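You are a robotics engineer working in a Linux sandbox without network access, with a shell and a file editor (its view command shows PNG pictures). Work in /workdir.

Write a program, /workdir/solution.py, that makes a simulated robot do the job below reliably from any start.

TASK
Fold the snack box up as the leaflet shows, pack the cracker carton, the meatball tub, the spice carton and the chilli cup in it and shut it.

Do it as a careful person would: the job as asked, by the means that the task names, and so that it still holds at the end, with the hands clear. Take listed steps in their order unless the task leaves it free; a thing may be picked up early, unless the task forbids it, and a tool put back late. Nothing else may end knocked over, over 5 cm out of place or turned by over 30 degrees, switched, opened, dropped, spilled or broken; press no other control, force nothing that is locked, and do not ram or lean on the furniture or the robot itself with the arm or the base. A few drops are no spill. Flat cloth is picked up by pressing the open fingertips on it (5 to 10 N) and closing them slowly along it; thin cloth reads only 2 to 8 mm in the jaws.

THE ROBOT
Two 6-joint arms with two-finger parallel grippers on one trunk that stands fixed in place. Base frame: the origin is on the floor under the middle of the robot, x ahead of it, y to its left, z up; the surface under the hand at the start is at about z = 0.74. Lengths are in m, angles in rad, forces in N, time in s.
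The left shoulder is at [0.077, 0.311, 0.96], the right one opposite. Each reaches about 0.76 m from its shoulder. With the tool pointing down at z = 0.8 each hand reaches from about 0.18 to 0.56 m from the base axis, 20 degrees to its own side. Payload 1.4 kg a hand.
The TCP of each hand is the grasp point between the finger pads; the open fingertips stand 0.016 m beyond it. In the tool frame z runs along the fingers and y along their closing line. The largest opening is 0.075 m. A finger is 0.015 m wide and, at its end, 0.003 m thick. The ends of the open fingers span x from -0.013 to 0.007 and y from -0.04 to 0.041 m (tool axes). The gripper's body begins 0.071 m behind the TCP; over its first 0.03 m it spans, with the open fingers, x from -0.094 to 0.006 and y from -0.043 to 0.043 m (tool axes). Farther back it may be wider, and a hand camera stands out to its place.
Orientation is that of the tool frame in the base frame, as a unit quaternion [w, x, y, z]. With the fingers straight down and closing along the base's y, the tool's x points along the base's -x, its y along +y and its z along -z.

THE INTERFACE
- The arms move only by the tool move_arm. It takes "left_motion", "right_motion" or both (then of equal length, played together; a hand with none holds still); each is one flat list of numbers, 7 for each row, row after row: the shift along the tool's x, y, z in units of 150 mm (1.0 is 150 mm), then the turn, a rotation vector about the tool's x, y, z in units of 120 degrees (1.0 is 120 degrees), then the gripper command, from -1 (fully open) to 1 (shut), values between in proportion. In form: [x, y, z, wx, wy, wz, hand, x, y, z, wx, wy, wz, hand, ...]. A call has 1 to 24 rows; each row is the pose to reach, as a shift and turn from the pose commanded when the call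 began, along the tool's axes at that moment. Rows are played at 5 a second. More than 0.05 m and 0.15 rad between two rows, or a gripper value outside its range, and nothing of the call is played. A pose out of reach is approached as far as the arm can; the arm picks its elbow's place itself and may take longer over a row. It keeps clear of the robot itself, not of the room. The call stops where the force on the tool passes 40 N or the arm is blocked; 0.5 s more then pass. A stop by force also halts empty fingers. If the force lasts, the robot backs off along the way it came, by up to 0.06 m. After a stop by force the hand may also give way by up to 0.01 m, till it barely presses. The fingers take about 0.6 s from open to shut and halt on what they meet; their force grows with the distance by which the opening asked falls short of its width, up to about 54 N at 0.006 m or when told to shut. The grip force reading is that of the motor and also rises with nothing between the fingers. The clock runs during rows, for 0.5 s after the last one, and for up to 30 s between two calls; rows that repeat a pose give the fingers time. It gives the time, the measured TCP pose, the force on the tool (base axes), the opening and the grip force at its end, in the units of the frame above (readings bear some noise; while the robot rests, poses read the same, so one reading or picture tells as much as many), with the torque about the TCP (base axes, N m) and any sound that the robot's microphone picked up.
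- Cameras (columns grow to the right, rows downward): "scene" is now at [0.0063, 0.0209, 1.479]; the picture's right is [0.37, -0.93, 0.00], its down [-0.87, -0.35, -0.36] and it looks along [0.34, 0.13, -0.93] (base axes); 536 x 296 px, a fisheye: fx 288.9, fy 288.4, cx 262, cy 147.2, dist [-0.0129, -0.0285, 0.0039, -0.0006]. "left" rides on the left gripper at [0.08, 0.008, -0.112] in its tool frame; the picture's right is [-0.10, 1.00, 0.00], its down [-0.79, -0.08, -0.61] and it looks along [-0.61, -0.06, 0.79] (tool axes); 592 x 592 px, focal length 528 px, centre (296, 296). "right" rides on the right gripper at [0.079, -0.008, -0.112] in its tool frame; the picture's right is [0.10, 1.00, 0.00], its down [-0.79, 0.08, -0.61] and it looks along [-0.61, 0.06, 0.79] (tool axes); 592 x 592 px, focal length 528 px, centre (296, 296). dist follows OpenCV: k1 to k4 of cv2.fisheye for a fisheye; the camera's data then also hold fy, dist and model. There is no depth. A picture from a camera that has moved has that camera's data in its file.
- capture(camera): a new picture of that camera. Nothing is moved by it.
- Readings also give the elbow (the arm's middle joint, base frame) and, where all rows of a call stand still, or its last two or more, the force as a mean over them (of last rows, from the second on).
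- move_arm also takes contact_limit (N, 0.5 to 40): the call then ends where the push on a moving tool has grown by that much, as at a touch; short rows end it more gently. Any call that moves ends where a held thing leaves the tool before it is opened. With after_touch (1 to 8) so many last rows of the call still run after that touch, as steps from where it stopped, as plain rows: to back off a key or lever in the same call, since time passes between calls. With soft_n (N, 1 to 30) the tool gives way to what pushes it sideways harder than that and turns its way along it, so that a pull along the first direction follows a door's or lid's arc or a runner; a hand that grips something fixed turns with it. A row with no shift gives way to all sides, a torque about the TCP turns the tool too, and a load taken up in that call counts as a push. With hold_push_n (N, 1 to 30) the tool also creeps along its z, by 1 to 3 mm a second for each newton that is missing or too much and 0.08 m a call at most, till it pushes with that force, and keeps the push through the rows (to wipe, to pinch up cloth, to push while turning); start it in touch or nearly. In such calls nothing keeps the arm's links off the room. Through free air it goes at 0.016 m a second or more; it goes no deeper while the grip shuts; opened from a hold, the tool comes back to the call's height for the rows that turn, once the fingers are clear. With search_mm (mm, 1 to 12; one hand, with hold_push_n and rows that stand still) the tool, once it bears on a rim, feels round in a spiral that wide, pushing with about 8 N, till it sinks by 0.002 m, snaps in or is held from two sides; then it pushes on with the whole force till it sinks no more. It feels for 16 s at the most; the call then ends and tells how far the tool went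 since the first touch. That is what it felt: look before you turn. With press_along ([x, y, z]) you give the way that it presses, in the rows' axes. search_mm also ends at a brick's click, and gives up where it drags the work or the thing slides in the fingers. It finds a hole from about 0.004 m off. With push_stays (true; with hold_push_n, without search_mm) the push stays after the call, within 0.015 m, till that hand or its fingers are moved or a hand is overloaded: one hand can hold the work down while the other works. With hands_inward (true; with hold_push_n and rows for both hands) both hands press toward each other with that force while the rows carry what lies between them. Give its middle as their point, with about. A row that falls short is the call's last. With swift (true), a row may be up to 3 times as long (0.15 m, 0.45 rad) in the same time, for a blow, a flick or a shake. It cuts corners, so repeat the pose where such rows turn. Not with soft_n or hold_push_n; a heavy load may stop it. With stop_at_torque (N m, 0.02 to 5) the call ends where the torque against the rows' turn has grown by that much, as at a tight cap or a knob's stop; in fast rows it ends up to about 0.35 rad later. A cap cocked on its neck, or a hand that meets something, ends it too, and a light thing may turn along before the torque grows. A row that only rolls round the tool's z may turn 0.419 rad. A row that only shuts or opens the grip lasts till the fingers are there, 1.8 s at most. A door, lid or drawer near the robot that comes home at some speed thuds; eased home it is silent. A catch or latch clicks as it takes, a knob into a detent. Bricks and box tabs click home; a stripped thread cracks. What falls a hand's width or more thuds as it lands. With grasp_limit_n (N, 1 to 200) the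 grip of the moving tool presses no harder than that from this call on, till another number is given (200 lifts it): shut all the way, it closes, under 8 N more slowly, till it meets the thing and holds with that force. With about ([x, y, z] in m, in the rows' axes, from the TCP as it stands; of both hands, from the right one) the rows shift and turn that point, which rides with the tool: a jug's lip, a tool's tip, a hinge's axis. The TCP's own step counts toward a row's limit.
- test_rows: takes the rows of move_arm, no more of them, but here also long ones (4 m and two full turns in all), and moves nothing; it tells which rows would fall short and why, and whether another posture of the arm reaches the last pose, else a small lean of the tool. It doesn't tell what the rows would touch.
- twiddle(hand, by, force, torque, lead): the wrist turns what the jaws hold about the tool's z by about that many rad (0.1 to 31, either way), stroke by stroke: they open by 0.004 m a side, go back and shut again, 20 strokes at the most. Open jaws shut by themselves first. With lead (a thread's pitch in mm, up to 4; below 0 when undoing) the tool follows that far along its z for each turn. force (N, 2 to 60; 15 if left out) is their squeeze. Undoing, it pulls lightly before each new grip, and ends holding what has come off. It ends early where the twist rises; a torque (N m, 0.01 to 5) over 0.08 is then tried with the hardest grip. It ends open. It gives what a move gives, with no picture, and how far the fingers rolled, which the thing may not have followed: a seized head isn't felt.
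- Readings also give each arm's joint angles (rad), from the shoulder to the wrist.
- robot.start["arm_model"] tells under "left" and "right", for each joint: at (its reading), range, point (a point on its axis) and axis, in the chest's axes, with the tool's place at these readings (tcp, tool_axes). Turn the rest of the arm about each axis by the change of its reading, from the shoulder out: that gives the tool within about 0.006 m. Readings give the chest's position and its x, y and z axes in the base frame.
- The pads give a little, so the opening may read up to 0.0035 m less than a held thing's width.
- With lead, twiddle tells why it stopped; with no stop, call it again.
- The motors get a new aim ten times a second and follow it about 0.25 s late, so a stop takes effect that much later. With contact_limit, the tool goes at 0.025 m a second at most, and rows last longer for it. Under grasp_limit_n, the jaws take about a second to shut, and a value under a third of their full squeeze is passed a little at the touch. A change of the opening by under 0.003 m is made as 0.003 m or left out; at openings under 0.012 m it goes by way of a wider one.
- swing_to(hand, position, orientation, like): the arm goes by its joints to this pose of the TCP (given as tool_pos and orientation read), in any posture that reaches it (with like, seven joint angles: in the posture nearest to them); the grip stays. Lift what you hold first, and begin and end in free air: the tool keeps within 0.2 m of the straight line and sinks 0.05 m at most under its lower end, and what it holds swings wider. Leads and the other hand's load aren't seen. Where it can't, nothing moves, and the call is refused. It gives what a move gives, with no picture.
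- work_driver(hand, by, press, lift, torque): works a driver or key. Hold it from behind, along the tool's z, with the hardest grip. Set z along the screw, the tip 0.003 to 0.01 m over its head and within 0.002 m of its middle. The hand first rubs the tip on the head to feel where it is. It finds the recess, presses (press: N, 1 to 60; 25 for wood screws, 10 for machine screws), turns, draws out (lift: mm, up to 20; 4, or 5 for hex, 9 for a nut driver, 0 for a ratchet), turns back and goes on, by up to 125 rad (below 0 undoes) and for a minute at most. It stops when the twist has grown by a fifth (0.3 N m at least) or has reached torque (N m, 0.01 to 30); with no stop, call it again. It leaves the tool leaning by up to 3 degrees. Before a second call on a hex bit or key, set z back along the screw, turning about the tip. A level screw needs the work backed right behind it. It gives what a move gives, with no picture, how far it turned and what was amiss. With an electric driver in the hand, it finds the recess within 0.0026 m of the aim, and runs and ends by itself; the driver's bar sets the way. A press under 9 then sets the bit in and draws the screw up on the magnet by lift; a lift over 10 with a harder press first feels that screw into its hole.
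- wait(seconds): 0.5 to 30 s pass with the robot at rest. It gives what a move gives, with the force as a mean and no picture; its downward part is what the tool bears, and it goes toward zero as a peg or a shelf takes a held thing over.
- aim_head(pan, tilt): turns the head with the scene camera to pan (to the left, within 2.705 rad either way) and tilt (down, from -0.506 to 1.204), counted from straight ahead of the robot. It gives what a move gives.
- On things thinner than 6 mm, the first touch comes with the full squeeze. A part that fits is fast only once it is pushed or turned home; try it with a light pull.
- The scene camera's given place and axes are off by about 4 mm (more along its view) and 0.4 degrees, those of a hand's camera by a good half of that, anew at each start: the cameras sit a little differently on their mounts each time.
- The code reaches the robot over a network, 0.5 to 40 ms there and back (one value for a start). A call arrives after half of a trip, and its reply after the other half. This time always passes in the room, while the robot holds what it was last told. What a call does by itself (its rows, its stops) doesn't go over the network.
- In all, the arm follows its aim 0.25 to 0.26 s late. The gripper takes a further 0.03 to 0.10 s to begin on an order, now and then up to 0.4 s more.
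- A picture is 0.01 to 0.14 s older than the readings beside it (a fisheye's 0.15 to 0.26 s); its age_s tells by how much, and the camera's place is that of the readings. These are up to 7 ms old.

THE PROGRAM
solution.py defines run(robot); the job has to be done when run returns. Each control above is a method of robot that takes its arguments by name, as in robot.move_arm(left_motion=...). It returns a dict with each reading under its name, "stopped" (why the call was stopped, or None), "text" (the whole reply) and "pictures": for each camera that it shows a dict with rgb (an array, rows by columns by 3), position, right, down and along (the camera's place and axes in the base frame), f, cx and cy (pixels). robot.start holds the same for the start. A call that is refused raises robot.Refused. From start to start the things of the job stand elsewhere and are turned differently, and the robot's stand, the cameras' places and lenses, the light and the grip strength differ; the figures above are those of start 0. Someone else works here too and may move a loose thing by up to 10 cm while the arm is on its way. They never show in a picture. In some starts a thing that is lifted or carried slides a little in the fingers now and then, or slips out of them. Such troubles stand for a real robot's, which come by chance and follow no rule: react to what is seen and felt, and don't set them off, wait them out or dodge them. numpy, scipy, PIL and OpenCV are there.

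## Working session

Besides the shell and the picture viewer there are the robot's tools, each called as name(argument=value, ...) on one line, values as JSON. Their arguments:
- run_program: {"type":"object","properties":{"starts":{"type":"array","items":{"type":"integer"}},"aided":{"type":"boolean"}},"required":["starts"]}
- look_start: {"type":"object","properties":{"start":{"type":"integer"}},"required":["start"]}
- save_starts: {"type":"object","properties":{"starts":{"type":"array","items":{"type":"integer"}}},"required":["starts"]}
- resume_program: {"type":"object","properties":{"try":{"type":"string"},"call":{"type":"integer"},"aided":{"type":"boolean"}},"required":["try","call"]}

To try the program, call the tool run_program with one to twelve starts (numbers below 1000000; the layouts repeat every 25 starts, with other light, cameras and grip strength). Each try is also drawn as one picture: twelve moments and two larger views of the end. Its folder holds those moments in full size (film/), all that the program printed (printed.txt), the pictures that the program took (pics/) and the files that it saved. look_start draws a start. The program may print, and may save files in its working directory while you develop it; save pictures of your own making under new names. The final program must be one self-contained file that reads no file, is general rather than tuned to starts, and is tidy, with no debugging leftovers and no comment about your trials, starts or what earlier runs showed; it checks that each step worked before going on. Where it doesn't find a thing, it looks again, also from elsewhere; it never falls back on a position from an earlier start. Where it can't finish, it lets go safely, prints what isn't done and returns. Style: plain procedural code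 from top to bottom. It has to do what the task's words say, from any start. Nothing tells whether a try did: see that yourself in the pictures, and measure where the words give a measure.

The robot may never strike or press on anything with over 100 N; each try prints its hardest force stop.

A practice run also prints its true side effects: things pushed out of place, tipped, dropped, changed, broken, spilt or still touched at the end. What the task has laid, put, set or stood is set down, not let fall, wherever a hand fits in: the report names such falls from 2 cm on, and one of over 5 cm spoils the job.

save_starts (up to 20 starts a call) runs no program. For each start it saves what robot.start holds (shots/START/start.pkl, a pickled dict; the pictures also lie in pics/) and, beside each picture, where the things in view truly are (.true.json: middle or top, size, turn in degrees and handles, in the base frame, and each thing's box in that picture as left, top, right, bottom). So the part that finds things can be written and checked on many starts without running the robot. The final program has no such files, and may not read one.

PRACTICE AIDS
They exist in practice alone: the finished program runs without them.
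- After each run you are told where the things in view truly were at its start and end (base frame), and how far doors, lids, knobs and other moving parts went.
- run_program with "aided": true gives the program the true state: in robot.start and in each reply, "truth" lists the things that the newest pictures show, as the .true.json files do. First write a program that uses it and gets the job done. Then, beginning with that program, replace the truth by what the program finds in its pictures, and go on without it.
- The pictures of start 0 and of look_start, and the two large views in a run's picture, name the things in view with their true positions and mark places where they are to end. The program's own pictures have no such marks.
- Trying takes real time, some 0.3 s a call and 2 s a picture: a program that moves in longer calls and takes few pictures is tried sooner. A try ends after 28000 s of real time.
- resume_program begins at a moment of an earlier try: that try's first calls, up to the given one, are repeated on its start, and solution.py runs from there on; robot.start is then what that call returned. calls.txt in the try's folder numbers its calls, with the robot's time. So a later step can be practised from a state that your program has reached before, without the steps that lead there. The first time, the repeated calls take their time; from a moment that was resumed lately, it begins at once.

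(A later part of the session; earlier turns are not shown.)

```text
truly, at the end (base frame, m): snack box middle [0.35, -0.164, 0.741], turned -172.0 degrees; cracker carton middle [0.332, -0.203, 0.755], turned -168.0 degrees; snack box inside top [0.35, -0.166, 0.743], turned -172.0 degrees; meatball tub middle [0.396, -0.196, 0.756], turned -157.0 degrees; spice carton middle [0.388, -0.136, 0.754], turned -82.0 degrees; chilli cup middle [0.312, -0.146, 0.755], turned -142.0 degrees; snack box right back ear middle [0.297, -0.251, 0.766], turned to 89.4 degrees (shut 90.0, open 0.0)
truly, parts that move: snack box front wall turns from 90 (shut) to 0 (open) degrees: -0 at the start, -1.2 to 91 on the way, 89.4 at the end; snack box right side turns from 90 (shut) to 0 (open) degrees: 0 at the start, 0 to 143 on the way, 89.9 at the end; snack box wall top turns from 90 (shut) to 0 (open) degrees: -0 at the start, -0.1 to 97.2 on the way, 88.3 at the end; snack box right front ear turns from 90 (shut) to 0 (open) degrees: -0 at the start, -12.7 to 115.7 on the way, 89.6 at the end; snack box inner wall turns from 90 (shut) to 0 (open) degrees: -0 at the start, -0 to 108.7 on the way, 90.8 at the end; snack box back wall turns from 90 (shut) to 0 (open) degrees: -0 at the start, -2.5 to 90.5 on the way, 87.6 at the end; snack box left side turns from 90 (shut) to 0 (open) degrees: 0 at the start, 0 to 143.2 on the way, 90.6 at the end; snack box left front ear turns from 90 (shut) to 0 (open) degrees: -0 at the start, -12.8 to 115.6 on the way, 89.6 at the end
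Trying again: the right arm stopped: stopped in row 2 (right hand): the force on the tool passed its limit at 40 N (the readings are from after the stop); the commanded pose is now the measured one
Trying again: the right arm stopped: out of reach
Trying again: the right arm stopped: out of reach
Trying again: the right arm stopped: out of reach
Trying again: the right arm stopped: out of reach
Trying again: the box is not where it was
Trying again: the box is not where it was
The box is folded, packed and shut.

start 54: the program ran to its end; ended at 1842 s after 888 calls; force stops 0; side effects: none; picture: runs/112_start54/film.png
truly, at the start (base frame, m): snack box middle [0.392, -0.187, 0.741], turned -180.0 degrees; cracker carton middle [0.344, 0.103, 0.761], turned 144.0 degrees; snack box inside top [0.392, -0.189, 0.743], turned -180.0 degrees; meatball tub middle [0.513, 0.233, 0.762], turned 144.0 degrees; spice carton middle [0.437, 0.128, 0.76], turned 144.0 degrees; chilli cup middle [0.414, 0.225, 0.761], turned 144.0 degrees; snack box right side middle [0.275, -0.187, 0.741], turned to 0.0 degrees (shut 90.0, open 0.0); snack box right front ear middle [0.275, -0.08, 0.741], turned to -0.0 degrees (shut 90.0, open 0.0); snack box front wall middle [0.391, -0.081, 0.741], turned to -0.0 degrees (shut 90.0, open 0.0); snack box wall top middle [0.391, -0.053, 0.741], turned to -0.0 degrees (shut 90.0, open 0.0); snack box inner wall middle [0.391, -0.025, 0.741], turned to -0.0 degrees (shut 90.0, open 0.0); snack box right back ear middle [0.276, -0.293, 0.741], turned to 0.0 degrees (shut 90.0, open 0.0); snack box back wall middle [0.392, -0.293, 0.741], turned to -0.0 degrees (shut 90.0, open 0.0); snack box left side middle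 [0.508, -0.186, 0.741], turned to 0.0 degrees (shut 90.0, open 0.0); snack box left front ear middle [0.507, -0.079, 0.741], turned to -0.0 degrees (shut 90.0, open 0.0); snack box right lid wing middle [0.287, -0.398, 0.741], turned to 0.0 degrees (shut 90.0, open 0.0)
truly, at the end (base frame, m): snack box middle [0.384, -0.155, 0.741], turned -176.0 degrees; cracker carton middle [0.345, -0.194, 0.755], turned 94.0 degrees; snack box inside top [0.384, -0.157, 0.743], turned -176.0 degrees; meatball tub middle [0.422, -0.191, 0.756], turned 80.0 degrees; spice carton middle [0.42, -0.129, 0.754], turned 94.0 degrees; chilli cup middle [0.343, -0.127, 0.755], turned 80.0 degrees; snack box right back ear middle [0.324, -0.237, 0.766], turned to 89.6 degrees (shut 90.0, open 0.0); goods board middle [0.426, 0.173, 0.746], turned 144.0 degrees
truly, parts that move: snack box right side turns from 90 (shut) to 0 (open) degrees: 0 at the start, 0 to 142.1 on the way, 89.7 at the end; snack box right front ear turns from 90 (shut) to 0 (open) degrees: -0 at the start, -11 to 115.8 on the way, 89.6 at the end; snack box front wall turns from 90 (shut) to 0 (open) degrees: -0 at the start, -1 to 90.7 on the way, 89.5 at the end; snack box wall top turns from 90 (shut) to 0 (open) degrees: -0 at the start, -0.1 to 96.4 on the way, 82.7 at the end; snack box inner wall turns from 90 (shut) to 0 (open) degrees: -0 at the start, -0 to 108.6 on the way, 96.5 at the end; snack box right back ear turns from 90 (shut) to 0 (open) degrees: 0 at the start, -11.2 to 172 on the way, 89.6 at the end; snack box back wall turns from 90 (shut) to 0 (open) degrees: -0 at the start, -1.9 to 90.5 on the way, 87.6 at the end; snack box left side turns from 90 (shut) to 0 (open) degrees: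 0 at the start, 0 to 141.9 on the way, 89.7 at the end
The box is folded, packed and shut.

start 55: the program ran to its end; ended at 1874 s after 892 calls; force stops 0; side effects: none; picture: runs/112_start55/film.png
truly, at the start (base frame, m): snack box middle [0.527, -0.183, 0.741], turned 151.0 degrees; cracker carton middle [0.509, 0.14, 0.761], turned 173.0 degrees; meatball tub middle [0.593, 0.336, 0.762], turned 173.0 degrees; spice carton middle [0.578, 0.207, 0.76], turned 173.0 degrees; chilli cup middle [0.511, 0.281, 0.761], turned 173.0 degrees; snack box right side middle [0.426, -0.127, 0.741], turned to 0.0 degrees (shut 90.0, open 0.0); snack box right back ear middle [0.375, -0.219, 0.741], turned to 0.0 degrees (shut 90.0, open 0.0); snack box right front ear middle [0.478, -0.033, 0.741], turned to -0.0 degrees (shut 90.0, open 0.0); goods board middle [0.547, 0.241, 0.746], turned 173.0 degrees; snack box right lid wing middle [0.333, -0.316, 0.741], turned to 0.0 degrees (shut 90.0, open 0.0); snack box back wall middle [0.476, -0.276, 0.741], turned to -0.0 degrees (shut 90.0, open 0.0); snack box front wall middle [0.579, -0.09, 0.741], turned to -0.0 degrees (shut 90.0, open 0.0); snack box wall top middle [0.592, -0.065, 0.741], turned to -0.0 degrees (shut 90.0, open 0.0); snack box lid middle [0.427, -0.364, 0.741], turned to 0.0 degrees (shut 90.0, open 0.0); snack box inner wall middle [0.606, -0.041, 0.741], turned to 0.0 degrees (shut 90.0, open 0.0)
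truly, at the end (base frame, m): snack box middle [0.377, -0.16, 0.741], turned -176.0 degrees; cracker carton middle [0.339, -0.201, 0.755], turned 94.0 degrees; snack box inside top [0.377, -0.162, 0.743], turned -176.0 degrees; meatball tub middle [0.413, -0.197, 0.756], turned 88.0 degrees; spice carton middle [0.414, -0.132, 0.754], turned 94.0 degrees; chilli cup middle [0.335, -0.134, 0.755], turned 79.0 degrees; snack box right back ear middle [0.318, -0.242, 0.766], turned to 89.5 degrees (shut 90.0, open 0.0)
truly, parts that move: snack box right side turns from 90 (shut) to 0 (open) degrees: 0 at the start, 0 to 142.3 on the way, 89.7 at the end; snack box right back ear turns from 90 (shut) to 0 (open) degrees: 0 at the start, -11.5 to 172 on the way, 89.5 at the end; snack box right front ear turns from 90 (shut) to 0 (open) degrees: -0 at the start, -11.4 to 115 on the way, 89.6 at the end; snack box right lid wing turns from 90 (shut) to 0 (open) degrees: 0 at the start, -3.4 to 172 on the way, 90 at the end; snack box back wall turns from 90 (shut) to 0 (open) degrees: -0 at the start, -2.3 to 90.5 on the way, 87.6 at the end; snack box front wall turns from 90 (shut) to 0 (open) degrees: -0 at the start, -2.1 to 90.6 on the way, 89.4 at the end; snack box wall top turns from 90 (shut) to 0 (open) degrees: -0 at the start, -0.5 to 97.3 on the way, 86.1 at the end; snack box lid turns from 90 (shut) to 0 (open) degrees: 0 at the start, -0.7 to 94.9 on the way, 94.9 at the end
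The box is folded, packed and shut.

start 56: the program ran to its end; ended at 1983 s after 955 calls; force stops 0; side effects: none; picture: runs/112_start56/film.png
truly, at the start (base frame, m): snack box middle [0.338, -0.076, 0.741], turned -160.0 degrees; cracker carton middle [0.463, 0.372, 0.761], turned 5.0 degrees; snack box inside top [0.338, -0.077, 0.743], turned -160.0 degrees; meatball tub middle [0.42, 0.163, 0.762], turned 5.0 degrees; spice carton middle [0.409, 0.292, 0.76], turned 5.0 degrees; chilli cup middle [0.489, 0.233, 0.761], turned 5.0 degrees; snack box right side middle [0.229, -0.116, 0.741], turned to 0.0 degrees (shut 90.0, open 0.0); snack box front wall middle [0.301, 0.024, 0.741], turned to -0.0 degrees (shut 90.0, open 0.0); snack box right front ear middle [0.191, -0.015, 0.741], turned to -0.0 degrees (shut 90.0, open 0.0); snack box wall top middle [0.291, 0.05, 0.741], turned to -0.0 degrees (shut 90.0, open 0.0); goods board middle [0.447, 0.265, 0.746], turned 5.0 degrees; snack box inner wall middle [0.281, 0.076, 0.741], turned to 0.0 degrees (shut 90.0, open 0.0); snack box right back ear middle [0.266, -0.215, 0.741], turned to 0.0 degrees (shut 90.0, open 0.0); snack box back wall middle [0.375, -0.175, 0.741], turned to -0.0 degrees (shut 90.0, open 0.0); snack box left side middle [0.446, -0.035, 0.741], turned to 0.0 degrees (shut 90.0, open 0.0); snack box left front ear middle [0.409, 0.066, 0.741], turned to -0.0 degrees (shut 90.0, open 0.0)
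truly, at the end (base frame, m): snack box middle [0.351, -0.157, 0.741], turned -177.0 degrees; cracker carton middle [0.313, -0.195, 0.755], turned -87.0 degrees; snack box inside top [0.351, -0.159, 0.743], turned -177.0 degrees; meatball tub middle [0.389, -0.196, 0.756], turned -44.0 degrees; spice carton middle [0.39, -0.134, 0.754], turned -87.0 degrees; chilli cup middle [0.31, -0.134, 0.755], turned -59.0 degrees; goods board middle [0.447, 0.265, 0.746], turned 5.0 degrees; snack box right back ear middle [0.291, -0.239, 0.766], turned to 89.4 degrees (shut 90.0, open 0.0)
truly, parts that move: snack box right side turns from 90 (shut) to 0 (open) degrees: 0 at the start, -0.1 to 137.9 on the way, 89.7 at the end; snack box front wall turns from 90 (shut) to 0 (open) degrees: -0 at the start, -0.3 to 90.9 on the way, 89.4 at the end; snack box right front ear turns from 90 (shut) to 0 (open) degrees: -0 at the start, -4.4 to 115.4 on the way, 89.6 at the end; snack box wall top turns from 90 (shut) to 0 (open) degrees: -0 at the start, -0.1 to 97.3 on the way, 90.2 at the end; snack box inner wall turns from 90 (shut) to 0 (open) degrees: 0 at the start, 0 to 108.6 on the way, 89.1 at the end; snack box right back ear turns from 90 (shut) to 0 (open) degrees: 0 at the start, -4.3 to 172 on the way, 89.4 at the end; snack box back wall turns from 90 (shut) to 0 (open) degrees: -0 at the start, -2.6 to 90.5 on the way, 87.6 at the end; snack box left side turns from 90 (shut) to 0 (open) degrees: 0 at the start, 0 to 144 on the way, 89.7 at the end
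Trying again: the fingertips did not catch the back ear
The box is folded, packed and shut.

start 57: the program ran to its end; ended at 1965 s after 952 calls; force stops 0; side effects: none; picture: runs/112_start57/film.png
truly, at the start (base frame, m): snack box middle [0.42, -0.213, 0.741], turned -171.0 degrees; cracker carton middle [0.431, 0.198, 0.761], turned 98.0 degrees; snack box inside top [0.421, -0.215, 0.743], turned -171.0 degrees; meatball tub middle [0.642, 0.168, 0.762], turned 98.0 degrees; spice carton middle [0.513, 0.149, 0.76], turned 98.0 degrees; chilli cup middle [0.567, 0.233, 0.761], turned 98.0 degrees; snack box right front ear middle [0.289, -0.124, 0.741], turned to -0.0 degrees (shut 90.0, open 0.0); snack box front wall middle [0.404, -0.108, 0.741], turned to -0.0 degrees (shut 90.0, open 0.0); snack box right side middle [0.305, -0.231, 0.741], turned to 0.0 degrees (shut 90.0, open 0.0); snack box wall top middle [0.4, -0.081, 0.741], turned to -0.0 degrees (shut 90.0, open 0.0); snack box inner wall middle [0.396, -0.054, 0.741], turned to -0.0 degrees (shut 90.0, open 0.0); snack box right back ear middle [0.321, -0.335, 0.741], turned to 0.0 degrees (shut 90.0, open 0.0); snack box left front ear middle [0.519, -0.09, 0.741], turned to -0.0 degrees (shut 90.0, open 0.0); snack box back wall middle [0.436, -0.318, 0.741], turned to -0.0 degrees (shut 90.0, open 0.0); snack box left side middle [0.535, -0.196, 0.741], turned to 0.0 degrees (shut 90.0, open 0.0); snack box left back ear middle [0.551, -0.301, 0.741], turned to 0.0 degrees (shut 90.0, open 0.0)
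truly, at the end (base frame, m): snack box middle [0.382, -0.155, 0.741], turned -175.0 degrees; cracker carton middle [0.348, -0.195, 0.755], turned 95.0 degrees; snack box inside top [0.382, -0.156, 0.743], turned -175.0 degrees; meatball tub middle [0.422, -0.189, 0.756], turned 57.0 degrees; spice carton middle [0.421, -0.128, 0.754], turned 5.0 degrees; chilli cup middle [0.342, -0.127, 0.755], turned 27.0 degrees; snack box right back ear middle [0.324, -0.238, 0.766], turned to 89.4 degrees (shut 90.0, open 0.0)
truly, parts that move: snack box right front ear turns from 90 (shut) to 0 (open) degrees: -0 at the start, -15 to 107.2 on the way, 89.6 at the end; snack box front wall turns from 90 (shut) to 0 (open) degrees: -0 at the start, -0.7 to 90.9 on the way, 89.4 at the end; snack box right side turns from 90 (shut) to 0 (open) degrees: 0 at the start, 0 to 144.1 on the way, 89.7 at the end; snack box wall top turns from 90 (shut) to 0 (open) degrees: -0 at the start, -0.1 to 97.1 on the way, 88.1 at the end; snack box inner wall turns from 90 (shut) to 0 (open) degrees: -0 at the start, -0 to 108.4 on the way, 91.1 at the end; snack box right back ear turns from 90 (shut) to 0 (open) degrees: 0 at the start, -15.2 to 172 on the way, 89.4 at the end; snack box left front ear turns from 90 (shut) to 0 (open) degrees: -0 at the start, -11.6 to 115.8 on the way, 89.6 at the end; snack box back wall turns from 90 (shut) to 0 (open) degrees: -0 at the start, -2.2 to 90.5 on the way, 87.6 at the end
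Trying again: the fingertips did not catch the back ear
The box is folded, packed and shut.

start 58: the program ran to its end; ended at 1854 s after 902 calls; force stops 0; side effects: none; picture: runs/112_start58/film.png
truly, at the start (base frame, m): snack box middle [0.458, -0.253, 0.741], turned -170.0 degrees; cracker carton middle [0.439, 0.182, 0.761], turned 70.0 degrees; snack box inside top [0.458, -0.255, 0.743], turned -170.0 degrees; meatball tub middle [0.611, 0.056, 0.762], turned 70.0 degrees; spice carton middle [0.489, 0.1, 0.76], turned 70.0 degrees; chilli cup middle [0.575, 0.148, 0.761], turned 70.0 degrees; snack box right side middle [0.343, -0.274, 0.741], turned to 0.0 degrees (shut 90.0, open 0.0); snack box right front ear middle [0.324, -0.168, 0.741], turned to -0.0 degrees (shut 90.0, open 0.0); snack box front wall middle [0.439, -0.149, 0.741], turned to -0.0 degrees (shut 90.0, open 0.0); snack box wall top middle [0.434, -0.121, 0.741], turned to -0.0 degrees (shut 90.0, open 0.0); snack box right back ear middle [0.362, -0.378, 0.741], turned to 0.0 degrees (shut 90.0, open 0.0); snack box inner wall middle [0.429, -0.094, 0.741], turned to -0.0 degrees (shut 90.0, open 0.0); snack box back wall middle [0.477, -0.358, 0.741], turned to -0.0 degrees (shut 90.0, open 0.0); goods board middle [0.529, 0.123, 0.746], turned 70.0 degrees; snack box left side middle [0.572, -0.232, 0.741], turned to 0.0 degrees (shut 90.0, open 0.0); snack box left front ear middle [0.553, -0.127, 0.741], turned to -0.0 degrees (shut 90.0, open 0.0)
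truly, at the end (base frame, m): snack box middle [0.372, -0.151, 0.741], turned -176.0 degrees; cracker carton middle [0.334, -0.187, 0.755], turned 94.0 degrees; snack box inside top [0.372, -0.153, 0.743], turned -176.0 degrees; meatball tub middle [0.41, -0.185, 0.756], turned 24.0 degrees; spice carton middle [0.409, -0.123, 0.754], turned 4.0 degrees; chilli cup middle [0.33, -0.128, 0.755], turned 22.0 degrees; snack box right back ear middle [0.314, -0.234, 0.766], turned to 89.5 degrees (shut 90.0, open 0.0)
truly, parts that move: snack box right side turns from 90 (shut) to 0 (open) degrees: 0 at the start, 0 to 142.4 on the way, 89.7 at the end; snack box right front ear turns from 90 (shut) to 0 (open) degrees: -0 at the start, -11.7 to 115.5 on the way, 89.6 at the end; snack box front wall turns from 90 (shut) to 0 (open) degrees: -0 at the start, -2 to 90.6 on the way, 89.4 at the end; snack box wall top turns from 90 (shut) to 0 (open) degrees: -0 at the start, -0.4 to 96.7 on the way, 85.4 at the end; snack box right back ear turns from 90 (shut) to 0 (open) degrees: 0 at the start, -11.9 to 172 on the way, 89.5 at the end; snack box inner wall turns from 90 (shut) to 0 (open) degrees: -0 at the start, -0.1 to 110.1 on the way, 93.7 at the end; snack box back wall turns from 90 (shut) to 0 (open) degrees: -0 at the start, -2.5 to 90.5 on the way, 87.6 at the end; snack box left side turns from 90 (shut) to 0 (open) degrees: 0 at the start, -0.1 to 144 on the way, 90.8 at the end
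The box is folded, packed and shut.

start 59: the program ran to its end; ended at 1900 s after 915 calls; force stops 0; side effects: none; picture: runs/112_start59/film.png
truly, at the start (base frame, m): snack box middle [0.341, -0.143, 0.741], turned -165.0 degrees; cracker carton middle [0.435, 0.145, 0.761], turned 178.0 degrees; snack box inside top [0.341, -0.145, 0.743], turned -165.0 degrees; meatball tub middle [0.502, 0.348, 0.762], turned 178.0 degrees; spice carton middle [0.498, 0.218, 0.76], turned 178.0 degrees; chilli cup middle [0.425, 0.285, 0.761], turned 178.0 degrees; snack box wall top middle [0.306, -0.013, 0.741], turned to -0.0 degrees (shut 90.0, open 0.0); snack box front wall middle [0.313, -0.04, 0.741], turned to -0.0 degrees (shut 90.0, open 0.0); snack box inner wall middle [0.299, 0.013, 0.741], turned to 0.0 degrees (shut 90.0, open 0.0); snack box right front ear middle [0.201, -0.069, 0.741], turned to -0.0 degrees (shut 90.0, open 0.0); snack box right side middle [0.229, -0.173, 0.741], turned to 0.0 degrees (shut 90.0, open 0.0); snack box left front ear middle [0.425, -0.009, 0.741], turned to -0.0 degrees (shut 90.0, open 0.0); goods board middle [0.464, 0.249, 0.746], turned 178.0 degrees; snack box left side middle [0.453, -0.113, 0.741], turned to 0.0 degrees (shut 90.0, open 0.0); snack box back wall middle [0.368, -0.246, 0.741], turned to -0.0 degrees (shut 90.0, open 0.0); snack box right back ear middle [0.256, -0.275, 0.741], turned to 0.0 degrees (shut 90.0, open 0.0)
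truly, at the end (base frame, m): snack box middle [0.381, -0.153, 0.741], turned -177.0 degrees; cracker carton middle [0.343, -0.193, 0.755], turned 93.0 degrees; snack box inside top [0.381, -0.155, 0.743], turned -177.0 degrees; meatball tub middle [0.422, -0.194, 0.756], turned 95.0 degrees; spice carton middle [0.42, -0.129, 0.754], turned 93.0 degrees; chilli cup middle [0.343, -0.13, 0.755], turned 114.0 degrees; goods board middle [0.464, 0.249, 0.746], turned 178.0 degrees; snack box right back ear middle [0.321, -0.235, 0.766], turned to 89.5 degrees (shut 90.0, open 0.0)
truly, parts that move: snack box wall top turns from 90 (shut) to 0 (open) degrees: -0 at the start, -0.1 to 97.1 on the way, 83.9 at the end; snack box front wall turns from 90 (shut) to 0 (open) degrees: -0 at the start, -1.6 to 90.7 on the way, 89.4 at the end; snack box inner wall turns from 90 (shut) to 0 (open) degrees: 0 at the start, 0 to 108.7 on the way, 95.3 at the end; snack box right front ear turns from 90 (shut) to 0 (open) degrees: -0 at the start, -13 to 115.4 on the way, 89.6 at the end; snack box right side turns from 90 (shut) to 0 (open) degrees: 0 at the start, 0 to 143.3 on the way, 89.7 at the end; snack box left front ear turns from 90 (shut) to 0 (open) degrees: -0 at the start, -11.8 to 116 on the way, 89.6 at the end; snack box left side turns from 90 (shut) to 0 (open) degrees: 0 at the start, 0 to 142.7 on the way, 89.7 at the end; snack box back wall turns from 90 (shut) to 0 (open) degrees: -0 at the start, -1.6 to 90.5 on the way, 87.6 at the end
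The box is folded, packed and shut.

start 60: the program ran to its end; ended at 1838 s after 841 calls; force stops 0; side effects: snack crackers broken; picture: runs/112_start60/film.png
truly, at the start (base frame, m): snack box middle [0.435, -0.17, 0.741], turned 175.0 degrees; cracker carton middle [0.682, 0.206, 0.761], turned -81.0 degrees; meatball tub middle [0.47, 0.232, 0.762], turned -81.0 degrees; spice carton middle [0.598, 0.253, 0.76], turned -81.0 degrees; chilli cup middle [0.547, 0.168, 0.761], turned -81.0 degrees; snack box right front ear middle [0.329, -0.053, 0.741], turned to -0.0 degrees (shut 90.0, open 0.0); snack box right side middle [0.319, -0.16, 0.741], turned to 0.0 degrees (shut 90.0, open 0.0); snack box front wall middle [0.444, -0.065, 0.741], turned to -0.0 degrees (shut 90.0, open 0.0); snack box wall top middle [0.447, -0.037, 0.741], turned to -0.0 degrees (shut 90.0, open 0.0); snack box inner wall middle [0.449, -0.009, 0.741], turned to 0.0 degrees (shut 90.0, open 0.0); snack box right back ear middle [0.309, -0.265, 0.741], turned to 0.0 degrees (shut 90.0, open 0.0); snack box back wall middle [0.425, -0.276, 0.741], turned to -0.0 degrees (shut 90.0, open 0.0); snack box left front ear middle [0.56, -0.074, 0.741], turned to -0.0 degrees (shut 90.0, open 0.0); snack box right lid wing middle [0.31, -0.37, 0.741], turned to 0.0 degrees (shut 90.0, open 0.0); snack box left side middle [0.55, -0.181, 0.741], turned to 0.0 degrees (shut 90.0, open 0.0); snack box lid middle [0.415, -0.377, 0.741], turned to 0.0 degrees (shut 90.0, open 0.0)
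truly, at the end (base frame, m): snack box middle [0.384, -0.167, 0.742], turned -176.0 degrees; cracker carton middle [0.685, 0.194, 0.761], turned -81.0 degrees; snack box inside top [0.384, -0.169, 0.743], turned -176.0 degrees; meatball tub middle [0.47, 0.232, 0.762], turned -81.0 degrees; spice carton middle [0.598, 0.253, 0.76], turned -81.0 degrees; chilli cup middle [0.547, 0.168, 0.761], turned -81.0 degrees; goods board middle [0.575, 0.213, 0.746], turned -81.0 degrees; snack box lid flap middle [0.395, -0.347, 0.922], turned to 55.1 degrees (shut 90.0, open 0.0); snack box right lid wing middle [0.306, -0.314, 0.847], turned to 91.1 degrees (shut 90.0, open 0.0); snack box lid middle [0.393, -0.324, 0.836], turned to 32.9 degrees (shut 90.0, open 0.0); snack box wall top middle [0.379, -0.089, 0.791], turned to 82.4 degrees (shut 90.0, open 0.0); snack box front wall middle [0.378, -0.086, 0.766], turned to 89.5 degrees (shut 90.0, open 0.0); snack box left side middle [0.475, -0.161, 0.766], turned to 90.8 degrees (shut 90.0, open 0.0); snack box left lid wing middle [0.479, -0.303, 0.847], turned to 89.9 degrees (shut 90.0, open 0.0)
truly, parts that move: snack box right front ear turns from 90 (shut) to 0 (open) degrees: -0 at the start, -12.8 to 114.8 on the way, 89.6 at the end; snack box right side turns from 90 (shut) to 0 (open) degrees: 0 at the start, 0 to 143 on the way, 88.9 at the end; snack box front wall turns from 90 (shut) to 0 (open) degrees: -0 at the start, -0.9 to 91.1 on the way, 89.5 at the end; snack box wall top turns from 90 (shut) to 0 (open) degrees: -0 at the start, -0.1 to 98 on the way, 82.4 at the end; snack box inner wall turns from 90 (shut) to 0 (open) degrees: 0 at the start, 0 to 106.7 on the way, 96.7 at the end; snack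 box right back ear turns from 90 (shut) to 0 (open) degrees: 0 at the start, -13 to 172 on the way, 90.7 at the end; snack box back wall turns from 90 (shut) to 0 (open) degrees: -0 at the start, -2.6 to 75.4 on the way, 31.3 at the end; snack box left front ear turns from 90 (shut) to 0 (open) degrees: -0 at the start, -12.8 to 115.1 on the way, 89.6 at the end
Trying again: the jaws did not close on the cracker carton
Trying again: the jaws did not close on the cracker carton
Trying again: the jaws did not close on the cracker carton
Trying again: the jaws did not close on the cracker carton
Trying again: the jaws did not close on the cracker carton
Stopped because the cracker carton is not in the box - not done: packing the goods, shutting it

start 61: the program ran to its end; ended at 1954 s after 936 calls; force stops 0; side effects: none; picture: runs/112_start61/film.png
truly, at the start (base frame, m): snack box middle [0.398, -0.169, 0.741], turned 176.0 degrees; cracker carton middle [0.569, 0.106, 0.761], turned -114.0 degrees; snack box inside top [0.398, -0.171, 0.743], turned 176.0 degrees; meatball tub middle [0.406, 0.244, 0.762], turned -114.0 degrees; spice carton middle [0.525, 0.191, 0.76], turned -114.0 degrees; chilli cup middle [0.435, 0.149, 0.761], turned -114.0 degrees; snack box right side middle [0.282, -0.161, 0.741], turned to 0.0 degrees (shut 90.0, open 0.0); snack box right front ear middle [0.29, -0.053, 0.741], turned to -0.0 degrees (shut 90.0, open 0.0); snack box front wall middle [0.406, -0.063, 0.741], turned to -0.0 degrees (shut 90.0, open 0.0); snack box wall top middle [0.408, -0.036, 0.741], turned to -0.0 degrees (shut 90.0, open 0.0); snack box right back ear middle [0.274, -0.266, 0.741], turned to 0.0 degrees (shut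 90.0, open 0.0); snack box inner wall middle [0.41, -0.008, 0.741], turned to -0.0 degrees (shut 90.0, open 0.0); snack box back wall middle [0.39, -0.275, 0.741], turned to -0.0 degrees (shut 90.0, open 0.0); snack box left side middle [0.514, -0.178, 0.741], turned to 0.0 degrees (shut 90.0, open 0.0); snack box left front ear middle [0.521, -0.071, 0.741], turned to -0.0 degrees (shut 90.0, open 0.0); snack box right lid wing middle [0.276, -0.371, 0.741], turned to 0.0 degrees (shut 90.0, open 0.0)
truly, at the end (base frame, m): snack box middle [0.355, -0.153, 0.741], turned -176.0 degrees; cracker carton middle [0.319, -0.19, 0.755], turned -176.0 degrees; snack box inside top [0.355, -0.155, 0.743], turned -176.0 degrees; meatball tub middle [0.396, -0.193, 0.756], turned -177.0 degrees; spice carton middle [0.392, -0.127, 0.754], turned 95.0 degrees; chilli cup middle [0.318, -0.131, 0.755], turned -159.0 degrees; snack box right back ear middle [0.297, -0.236, 0.766], turned to 89.5 degrees (shut 90.0, open 0.0)
truly, parts that move: snack box right side turns from 90 (shut) to 0 (open) degrees: 0 at the start, 0 to 143.8 on the way, 89.7 at the end; snack box right front ear turns from 90 (shut) to 0 (open) degrees: -0 at the start, -14.2 to 106.3 on the way, 89.6 at the end; snack box front wall turns from 90 (shut) to 0 (open) degrees: -0 at the start, -1.2 to 91 on the way, 89.4 at the end; snack box wall top turns from 90 (shut) to 0 (open) degrees: -0 at the start, -0.1 to 96.9 on the way, 85.2 at the end; snack box right back ear turns from 90 (shut) to 0 (open) degrees: 0 at the start, -14.4 to 172 on the way, 89.5 at the end; snack box inner wall turns from 90 (shut) to 0 (open) degrees: -0 at the start, -0 to 108.6 on the way, 93.9 at the end; snack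 box back wall turns from 90 (shut) to 0 (open) degrees: -0 at the start, -2.1 to 90.5 on the way, 87.6 at the end; snack box left side turns from 90 (shut) to 0 (open) degrees: 0 at the start, 0 to 142.2 on the way, 89.7 at the end
The box is folded, packed and shut.
```

```bash
cd /workdir && cp solution.py tmp/sol_112.py
ls runs/112_start60; head -3 runs/112_start60/calls.txt | cut -c1-300; sed -n 745,775p runs/112_start60/calls.txt | cut -c1-200
```

```text
calls.txt
film
film.png
pics
printed.txt
solution.py
1 0.8 s swing_to
2 1.5 s swing_to
3 3.4 s move_arm
745 1601.9 s move_arm
746 1604.9 s move_arm
747 1606.0 s move_arm
748 1607.4 s move_arm
749 1608.7 s move_arm
750 1612.8 s move_arm
751 1613.9 s move_arm
752 1614.0 s capture
753 1622.6 s move_arm
754 1623.4 s move_arm
755 1623.4 s capture
756 1626.6 s move_arm
757 1626.7 s capture
758 1632.2 s move_arm
759 1636.5 s move_arm
760 1642.7 s move_arm
761 1642.8 s capture
762 1645.2 s move_arm
763 1648.8 s move_arm
764 1648.8 s capture
765 1651.6 s move_arm
766 1654.1 s move_arm
767 1655.2 s move_arm
768 1656.6 s move_arm
769 1657.9 s move_arm
770 1661.9 s move_arm
771 1663.1 s move_arm
772 1663.1 s capture
773 1672.1 s move_arm
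774 1676.8 s move_arm
775 1676.9 s capture
```

View /workdir/runs/112_start60/film.png

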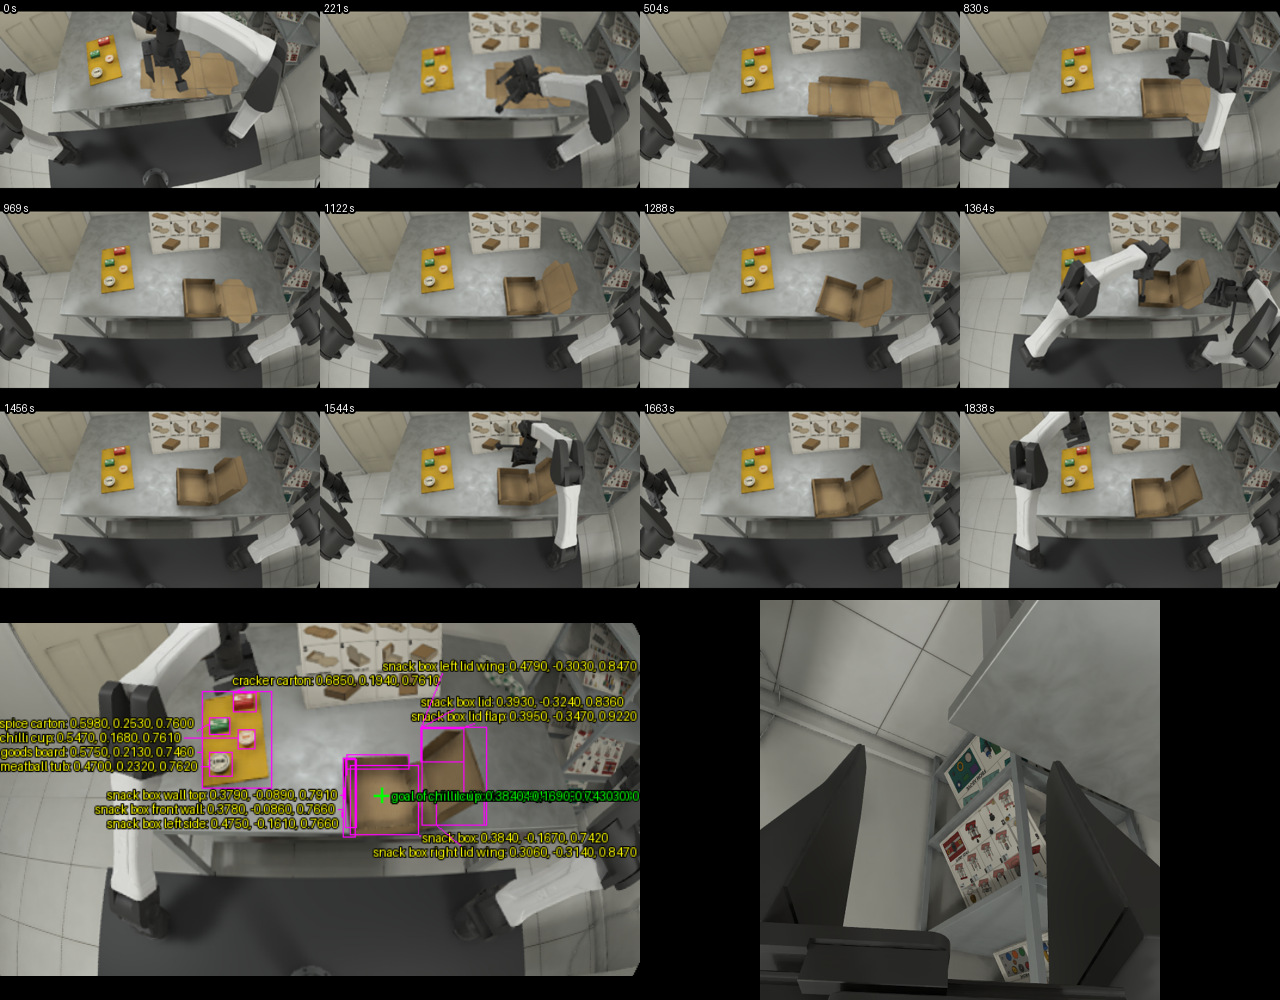

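```bash
cd /workdir && ls runs | tail -15 && wc -l src/*.py solution.py && cat runs/112_start60/printed.txt && sed -n 725,800p runs/112_start60/calls.txt | cut -c1-260
```

```text
111_start33
111_start40
111_start44
112_start50
112_start51
112_start52
112_start53
112_start54
112_start55
112_start56
112_start57
112_start58
112_start59
112_start60
112_start61
   387 src/a_arm.py
   130 src/b_box.py
   111 src/c_route.py
   273 src/d_see.py
   232 src/e_look.py
    72 src/f_survey.py
   196 src/g_hold.py
   255 src/h_fold.py
   201 src/i_pack.py
    93 src/j_shut.py
   185 src/k_job.py
  2135 solution.py
  4270 total
Trying again: the jaws did not close on the cracker carton
Trying again: the jaws did not close on the cracker carton
Trying again: the jaws did not close on the cracker carton
Trying again: the jaws did not close on the cracker carton
Trying again: the jaws did not close on the cracker carton
Stopped because the cracker carton is not in the box - not done: packing the goods, shutting it
725 1550.4 s move_arm
726 1551.7 s move_arm
727 1557.2 s move_arm
728 1559.0 s move_arm
729 1559.0 s capture
730 1563.4 s move_arm
731 1568.8 s move_arm
732 1569.7 s move_arm
733 1569.8 s capture
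734 1573.8 s move_arm
735 1573.8 s capture
736 1579.4 s move_arm
737 1584.4 s move_arm
738 1585.5 s capture
739 1588.3 s move_arm
740 1592.9 s move_arm
741 1592.9 s capture
742 1595.2 s move_arm
743 1599.1 s move_arm
744 1599.2 s capture
745 1601.9 s move_arm
746 1604.9 s move_arm
747 1606.0 s move_arm
748 1607.4 s move_arm
749 1608.7 s move_arm
750 1612.8 s move_arm
751 1613.9 s move_arm
752 1614.0 s capture
753 1622.6 s move_arm
754 1623.4 s move_arm
755 1623.4 s capture
756 1626.6 s move_arm
757 1626.7 s capture
758 1632.2 s move_arm
759 1636.5 s move_arm
760 1642.7 s move_arm
761 1642.8 s capture
762 1645.2 s move_arm
763 1648.8 s move_arm
764 1648.8 s capture
765 1651.6 s move_arm
766 1654.1 s move_arm
767 1655.2 s move_arm
768 1656.6 s move_arm
769 1657.9 s move_arm
770 1661.9 s move_arm
771 1663.1 s move_arm
772 1663.1 s capture
773 1672.1 s move_arm
774 1676.8 s move_arm
775 1676.9 s capture
776 1680.9 s move_arm
777 1680.9 s capture
778 1686.0 s move_arm
779 1692.3 s move_arm
780 1692.4 s capture
781 1694.7 s move_arm
782 1698.2 s move_arm
783 1698.3 s capture
784 1701.0 s move_arm
785 1703.5 s move_arm
786 1704.7 s move_arm
787 1706.0 s move_arm
788 1707.4 s move_arm
789 1711.6 s move_arm
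790 1712.7 s move_arm
791 1712.7 s capture
792 1721.8 s move_arm
793 1723.2 s move_arm
794 1723.2 s capture
795 1726.6 s move_arm
796 1726.7 s capture
797 1731.5 s move_arm
798 1738.4 s move_arm
799 1738.4 s capture
800 1740.8 s move_arm
```

```bash
cd /workdir && cat src/i_pack.py
```

```text
# ------------------------------------------------------------------ seeing the goods

# name: length, width, height, the colour that it is printed with and its place in the box
GOODS = {"cracker carton": (66, 44, 24, (165, 50, 55), (-40, -37)), "meatball tub": (56, 56, 26, (55, 55, 55), (36, -41)),
         "spice carton": (52, 36, 22, (45, 125, 85), (40, 21)), "chilli cup": (44, 44, 24, (195, 95, 70), (-38, 25))}
CREAM = (200, 196, 185)
WORKTOP = (500, 80), 400  # the middle of the area in which the head searches for the goods, and how far it reaches


def is_round(name):
    return GOODS[name][0] == GOODS[name][1]


def likeness(name, yaw, step, blur):
    """A picture of a good's top on a dark ground, the part of it that is to be compared, and the top alone."""
    length, width, _, ink, _ = GOODS[name]
    half = int((np.hypot(length, width * (not is_round(name))) / 2 + 6) / step)
    grid = step * (np.moveaxis(np.mgrid[:4 * half + 2, :4 * half + 2, :1], 0, -1)[:, :, 0] / 2 - half - 0.25) @ rot(Z, yaw)
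    u, v = 2 * abs(grid[..., 0]) / length, 2 * grid[..., 1] / width
    if is_round(name):
        beyond, writing = (np.hypot(u, v) - 1) * width / 2, np.hypot(u, v) < 0.64
        inked = np.select([abs(np.hypot(u, v) - 0.815) < 0.04, np.hypot(u, v) < 0.5], [1, 0.22])
    else:
        beyond, writing = np.maximum((u - 1) * length, (abs(v) - 1) * width) / 2, (u < 0.55) & (abs(v - 0.32) < 0.25)
        inked = np.select([writing, (u < 0.9) & (abs(v - 0.32) < 0.42), (u < 0.7) & (abs(v + 0.5) < 0.13)], [0.5, 0, 0.7], 1)
    colours = np.where(beyond[..., None] < 0, CREAM + inked[..., None] * (vec(*ink) - CREAM), 70)
    return [cv2.resize(np.float32(image), None, fx=0.5, fy=0.5, interpolation=cv2.INTER_AREA)
            for image in (cv2.GaussianBlur(colours, (0, 0), 2 * blur / step), (beyond < 2 * blur) & ~writing, beyond < -blur)]


def match_good(view, name, middle, reach, floor, yaws):
    """The place (x, y, yaw) within reach of the middle at which the view looks most like a good on this floor, and how much."""
    top = vec(*middle[:2], TABLE + floor + GOODS[name][2])
    blur = max(1.15, 0.9 * np.linalg.norm(top - camera_pose(view)[0]) / view["lens"]["f"])
    step, results = 2 if view["camera"] == "scene" else 0.8, []
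    count = int((reach + 46) / step)
    pixels = project(view, top + step * np.moveaxis(np.mgrid[-count:count + 1, -count:count + 1, :1], 0, -1)[:, :, 0])
    image, clear = cv2.GaussianBlur(sample(view["rgb"], pixels) + 3, (0, 0), 1 / step), np.float32(sample(view["clear"], pixels))

    def pattern(rgb):
        return rgb[..., 2] / cv2.GaussianBlur(rgb[..., 1] + rgb[..., 2], (0, 0), 4 * blur / step) - 0.5

    def mean(plane, weights):
        return cv2.matchTemplate(plane, weights / weights.sum(), cv2.TM_CCORR)

    seen = pattern(image)
    for yaw in yaws[:1] if is_round(name) else yaws:
        colours, compared, alone = likeness(name, yaw, step, blur)
        wanted = pattern(colours) - np.average(pattern(colours), weights=compared)
        spreads = (mean(seen**2, compared) - mean(seen, compared)**2 + 3e-4) * np.average(wanted**2, weights=compared)
        score = cv2.matchTemplate(seen, wanted * compared, cv2.TM_CCORR) / compared.sum() / np.sqrt(spreads)
        tint = np.log([mean(image[..., i], alone) / np.average(colours[..., i], weights=alone) for i in range(3)])
        score -= np.maximum(0, np.ptp(tint, axis=0) - 0.15) + 2 * np.maximum(0, 0.85 - mean(clear, alone))
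        cell = vec(*np.unravel_index(score.argmax(), score.shape))
        results.append((score.max(), *top[:2] + step * (cell + len(alone) // 2 - count), yaw))
    return vec(*max(results)[1:]), max(results)[0]


def floor_at(place):
    if (abs(to_box(vec(*place[:2], TABLE))[:2]) < (BASE_X, BASE_Y)).all():
        return CARD
    return BOARD_TOP * (cv2.pointPolygonTest(S["board"], tuple(place[:2]), False) > 0)


def sight(view, name, near, reach, least=0.57):
    """The place of a good in a hand's view, or None where it is not within reach of this place."""
    place = match_good(view, name, near, reach, floor_at(near), range(0, 360, 10))[0]
    place, score = match_good(view, name, place, 12, floor_at(place), place[2] + np.arange(-7.5, 8, 1.5))
    return place if score > least else None


def find_goods():
    """See from the head roughly where the board and the goods are."""
    park()
    view = snap("scene")
    S["board"] = find_board(view)
    S["things"]["board"] = board_points(35)
    for name in GOODS:
        if not is_packed(name):
            S["goods"][name] = match_good(view, name, *WORKTOP, BOARD_TOP, range(0, 360, 10))[0]


def places_to_search(name):
    yield S["goods"][name]
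    find_goods()
    yield S["goods"][name]
    yield S["box"]
    yield from (S["board"] + S["board"].mean(0)) / 2
    yield from np.linspace(S["box"][:2], S["board"].mean(0), 4)[1:3]


def locate(name):
    """Measure with the left hand's camera where a good is."""
    for near in places_to_search(name):
        here = read_joints("left")
        goals = outlooks("left", [vec(*near[:2], TABLE + 30)], 12, (190, 300), 0.8)
        for goal in sorted(goals, key=lambda goal: np.linalg.norm(joints_for("left", goal) - here))[:2]:
            view = snap_from("left", goal)
            place = view and sight(view, name, near, 100)
            if place is not None:
                S["goods"][name] = place
                return
        S["goods"][name] = vec(*S["board"].mean(0), 0)
    raise Trouble("the " + name + " is nowhere to be seen")


def good_points(name):
    """Points round a good's sides, in the base frame."""
    (length, width, height, _, _), place = GOODS[name], S["goods"][name]
    outline = CIRCLE if is_round(name) else np.clip(1.5 * np.vstack([CIRCLE, CIRCLE @ rot(Z, 15)]), -1, 1)
    outline = (outline * vec(length, width, 0) / 2) @ rot(Z, place[2]).T + vec(*place[:2], TABLE + floor_at(place))
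    return np.vstack([outline + level * height * Z for level in (0.4, 1)])


def is_packed(name):
    """Whether the good stands in the box, clear of where the wings and the flap go in."""
    points = to_box(good_points(name))[:, :2] if name in S["goods"] else np.inf
    return bool(np.all((points > vec(-81, -76)) & (points < vec(81, 57))))


# ------------------------------------------------------------------ packing

GRIP_HEIGHT = 9  # of the fingertips over a good's foot


def round_good(place, toward, by, width):
    """The aim that has the jaws round a good; the gripper leans toward a bearing with its camera underneath."""
    axes, height = lean(toward, by, -90), floor_at(place) + GRIP_HEIGHT + max(0, by - 30) / 2
    return aim(vec(*place[:2], TABLE + height) + 4 * axes[:, 2] * [1, 1, 0], axes, width)


def carrying(pick, put):
    """The way from over the place where a good stands to over its place in the box."""
    inward = (shoulder("left") - pick["tip"]) * [1, 1, 0]
    lifted = moved(pick, 45 * Z)
    return [lifted, dict(lifted, tip=lifted["tip"] + unit(inward) * max(0, np.linalg.norm(inward) - 470)), moved(put, 68 * Z)]


def plan_transfer(name):
    """The aims that pick the good up and put it down with the same lean, and the place that it then has."""
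    (length, width, _, _, slot), place, plans = GOODS[name], S["goods"][name], []
    target, things = from_box([*slot, 0]), [S["things"]["leaflet"], board_points(BOARD_TOP + 3)]
    things += [good_points(other) for other in GOODS if other != name]

    def margin(goal, room):
        return min(0, spare("left", goal) - 0.14, (room(joints_for("left", goal)) - 3) / 100)

    for span, turns in [(width, range(0, 360, 15))] if is_round(name) else [(width, (0, 180)), (length, (90, 270))]:
        wide, narrow = (room_around("left", min(OPEN, span + extra), things) for extra in (18, 8))
        for by in range(15, 50, 3):
            picks = [(margin(goal, wide) - abs(wrap(place[2] + turn - bearing(shoulder("left") - goal["tip"]))) / 2e4, turn, goal)
                     for turn in turns for goal in [round_good(place, place[2] + turn, by, span)]]
            puts = [(margin(goal, narrow) - abs(toward - 90) / 2e3 * (not is_round(name)) - abs(toward - 105) / 2e4, toward, goal)
                    for toward in range(90, 136 if is_round(name) else 103, 3)
                    for goal in [round_good(target, S["box"][2] + toward, by, span)]]
            (first, turn, pick), (second, toward, put) = (max(options, key=lambda option: option[0]) for options in (picks, puts))
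            way = min(margin(goal, wide) for goal in steps(moved(pick, 45 * Z), carrying(pick, put), 60, 20))
            packed = vec(*target[:2], S["box"][2] + toward - turn)
            plans.append((first + second + way - by / 2e3 - 0.02 * (span > 60), pick, put, packed))
    return max(plans, key=lambda plan: plan[0])[1:]


def set_down(goal):
    """Lower the held good to this aim and let go of it."""
    move("left", [moved(goal, 12 * Z)], step=12, persist=0)
    move("left", [moved(goal, -1.5 * Z, force=-0.7 * Z)], step=4, rest=1, persist=0)
    opened = dict(goal, tip=read_tip("left"), width=min(OPEN, goal["width"] + 8), squeeze=0)
    move("left", [opened], rest=2)
    move("left", [moved(opened, 20 * Z), moved(opened, 68 * Z)], step=14)


def transfer(name):
    """Take a good from where it was seen to its place in the box."""
    pick, put, packed = plan_transfer(name)
    span, place, closing = pick["width"], S["goods"][name], pick["axes"][:, 1]
    set_jaws("left", min(OPEN, span + 18))
    swing("left", moved(backed(pick, 50), 12 * Z, width=min(OPEN, span + 18)), rest=3)
    seen = sight(snap("left"), name, place, 20, 0.4)
    if seen is None or np.linalg.norm((seen - place) * [1, 1, not is_round(name)]) > 10:
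        raise Trouble("the " + name + " is not where it was")
    pick["tip"] += closing * (closing[:2] @ (seen - place)[:2])
    move("left", [moved(pick, z * Z, width=min(OPEN, span + 18)) for z in (30, 0)], step=10, rest=1)
    pick, put = (dict(goal, squeeze=span) for goal in (pick, put))
    move("left", [pick], rest=9, grasp_limit_n=7.5)
    if not -5 < read_width("left") - span < 3:
        raise Trouble("the jaws did not close on the " + name)
    try:
        move("left", carrying(pick, put), step=20, rest=2, persist=0)
        if read_width("left") < span - 6:
            raise Trouble("the " + name + " slipped out")
        if not box_in_place():
            raise Trouble("the box is not where it was")
    except Trouble:
        if read_width("left") > span - 6:
            move("left", carrying(pick, put)[1::-1], step=20, persist=0)
            set_down(pick)
        raise
    set_down(put)
    S["goods"][name] = packed
```

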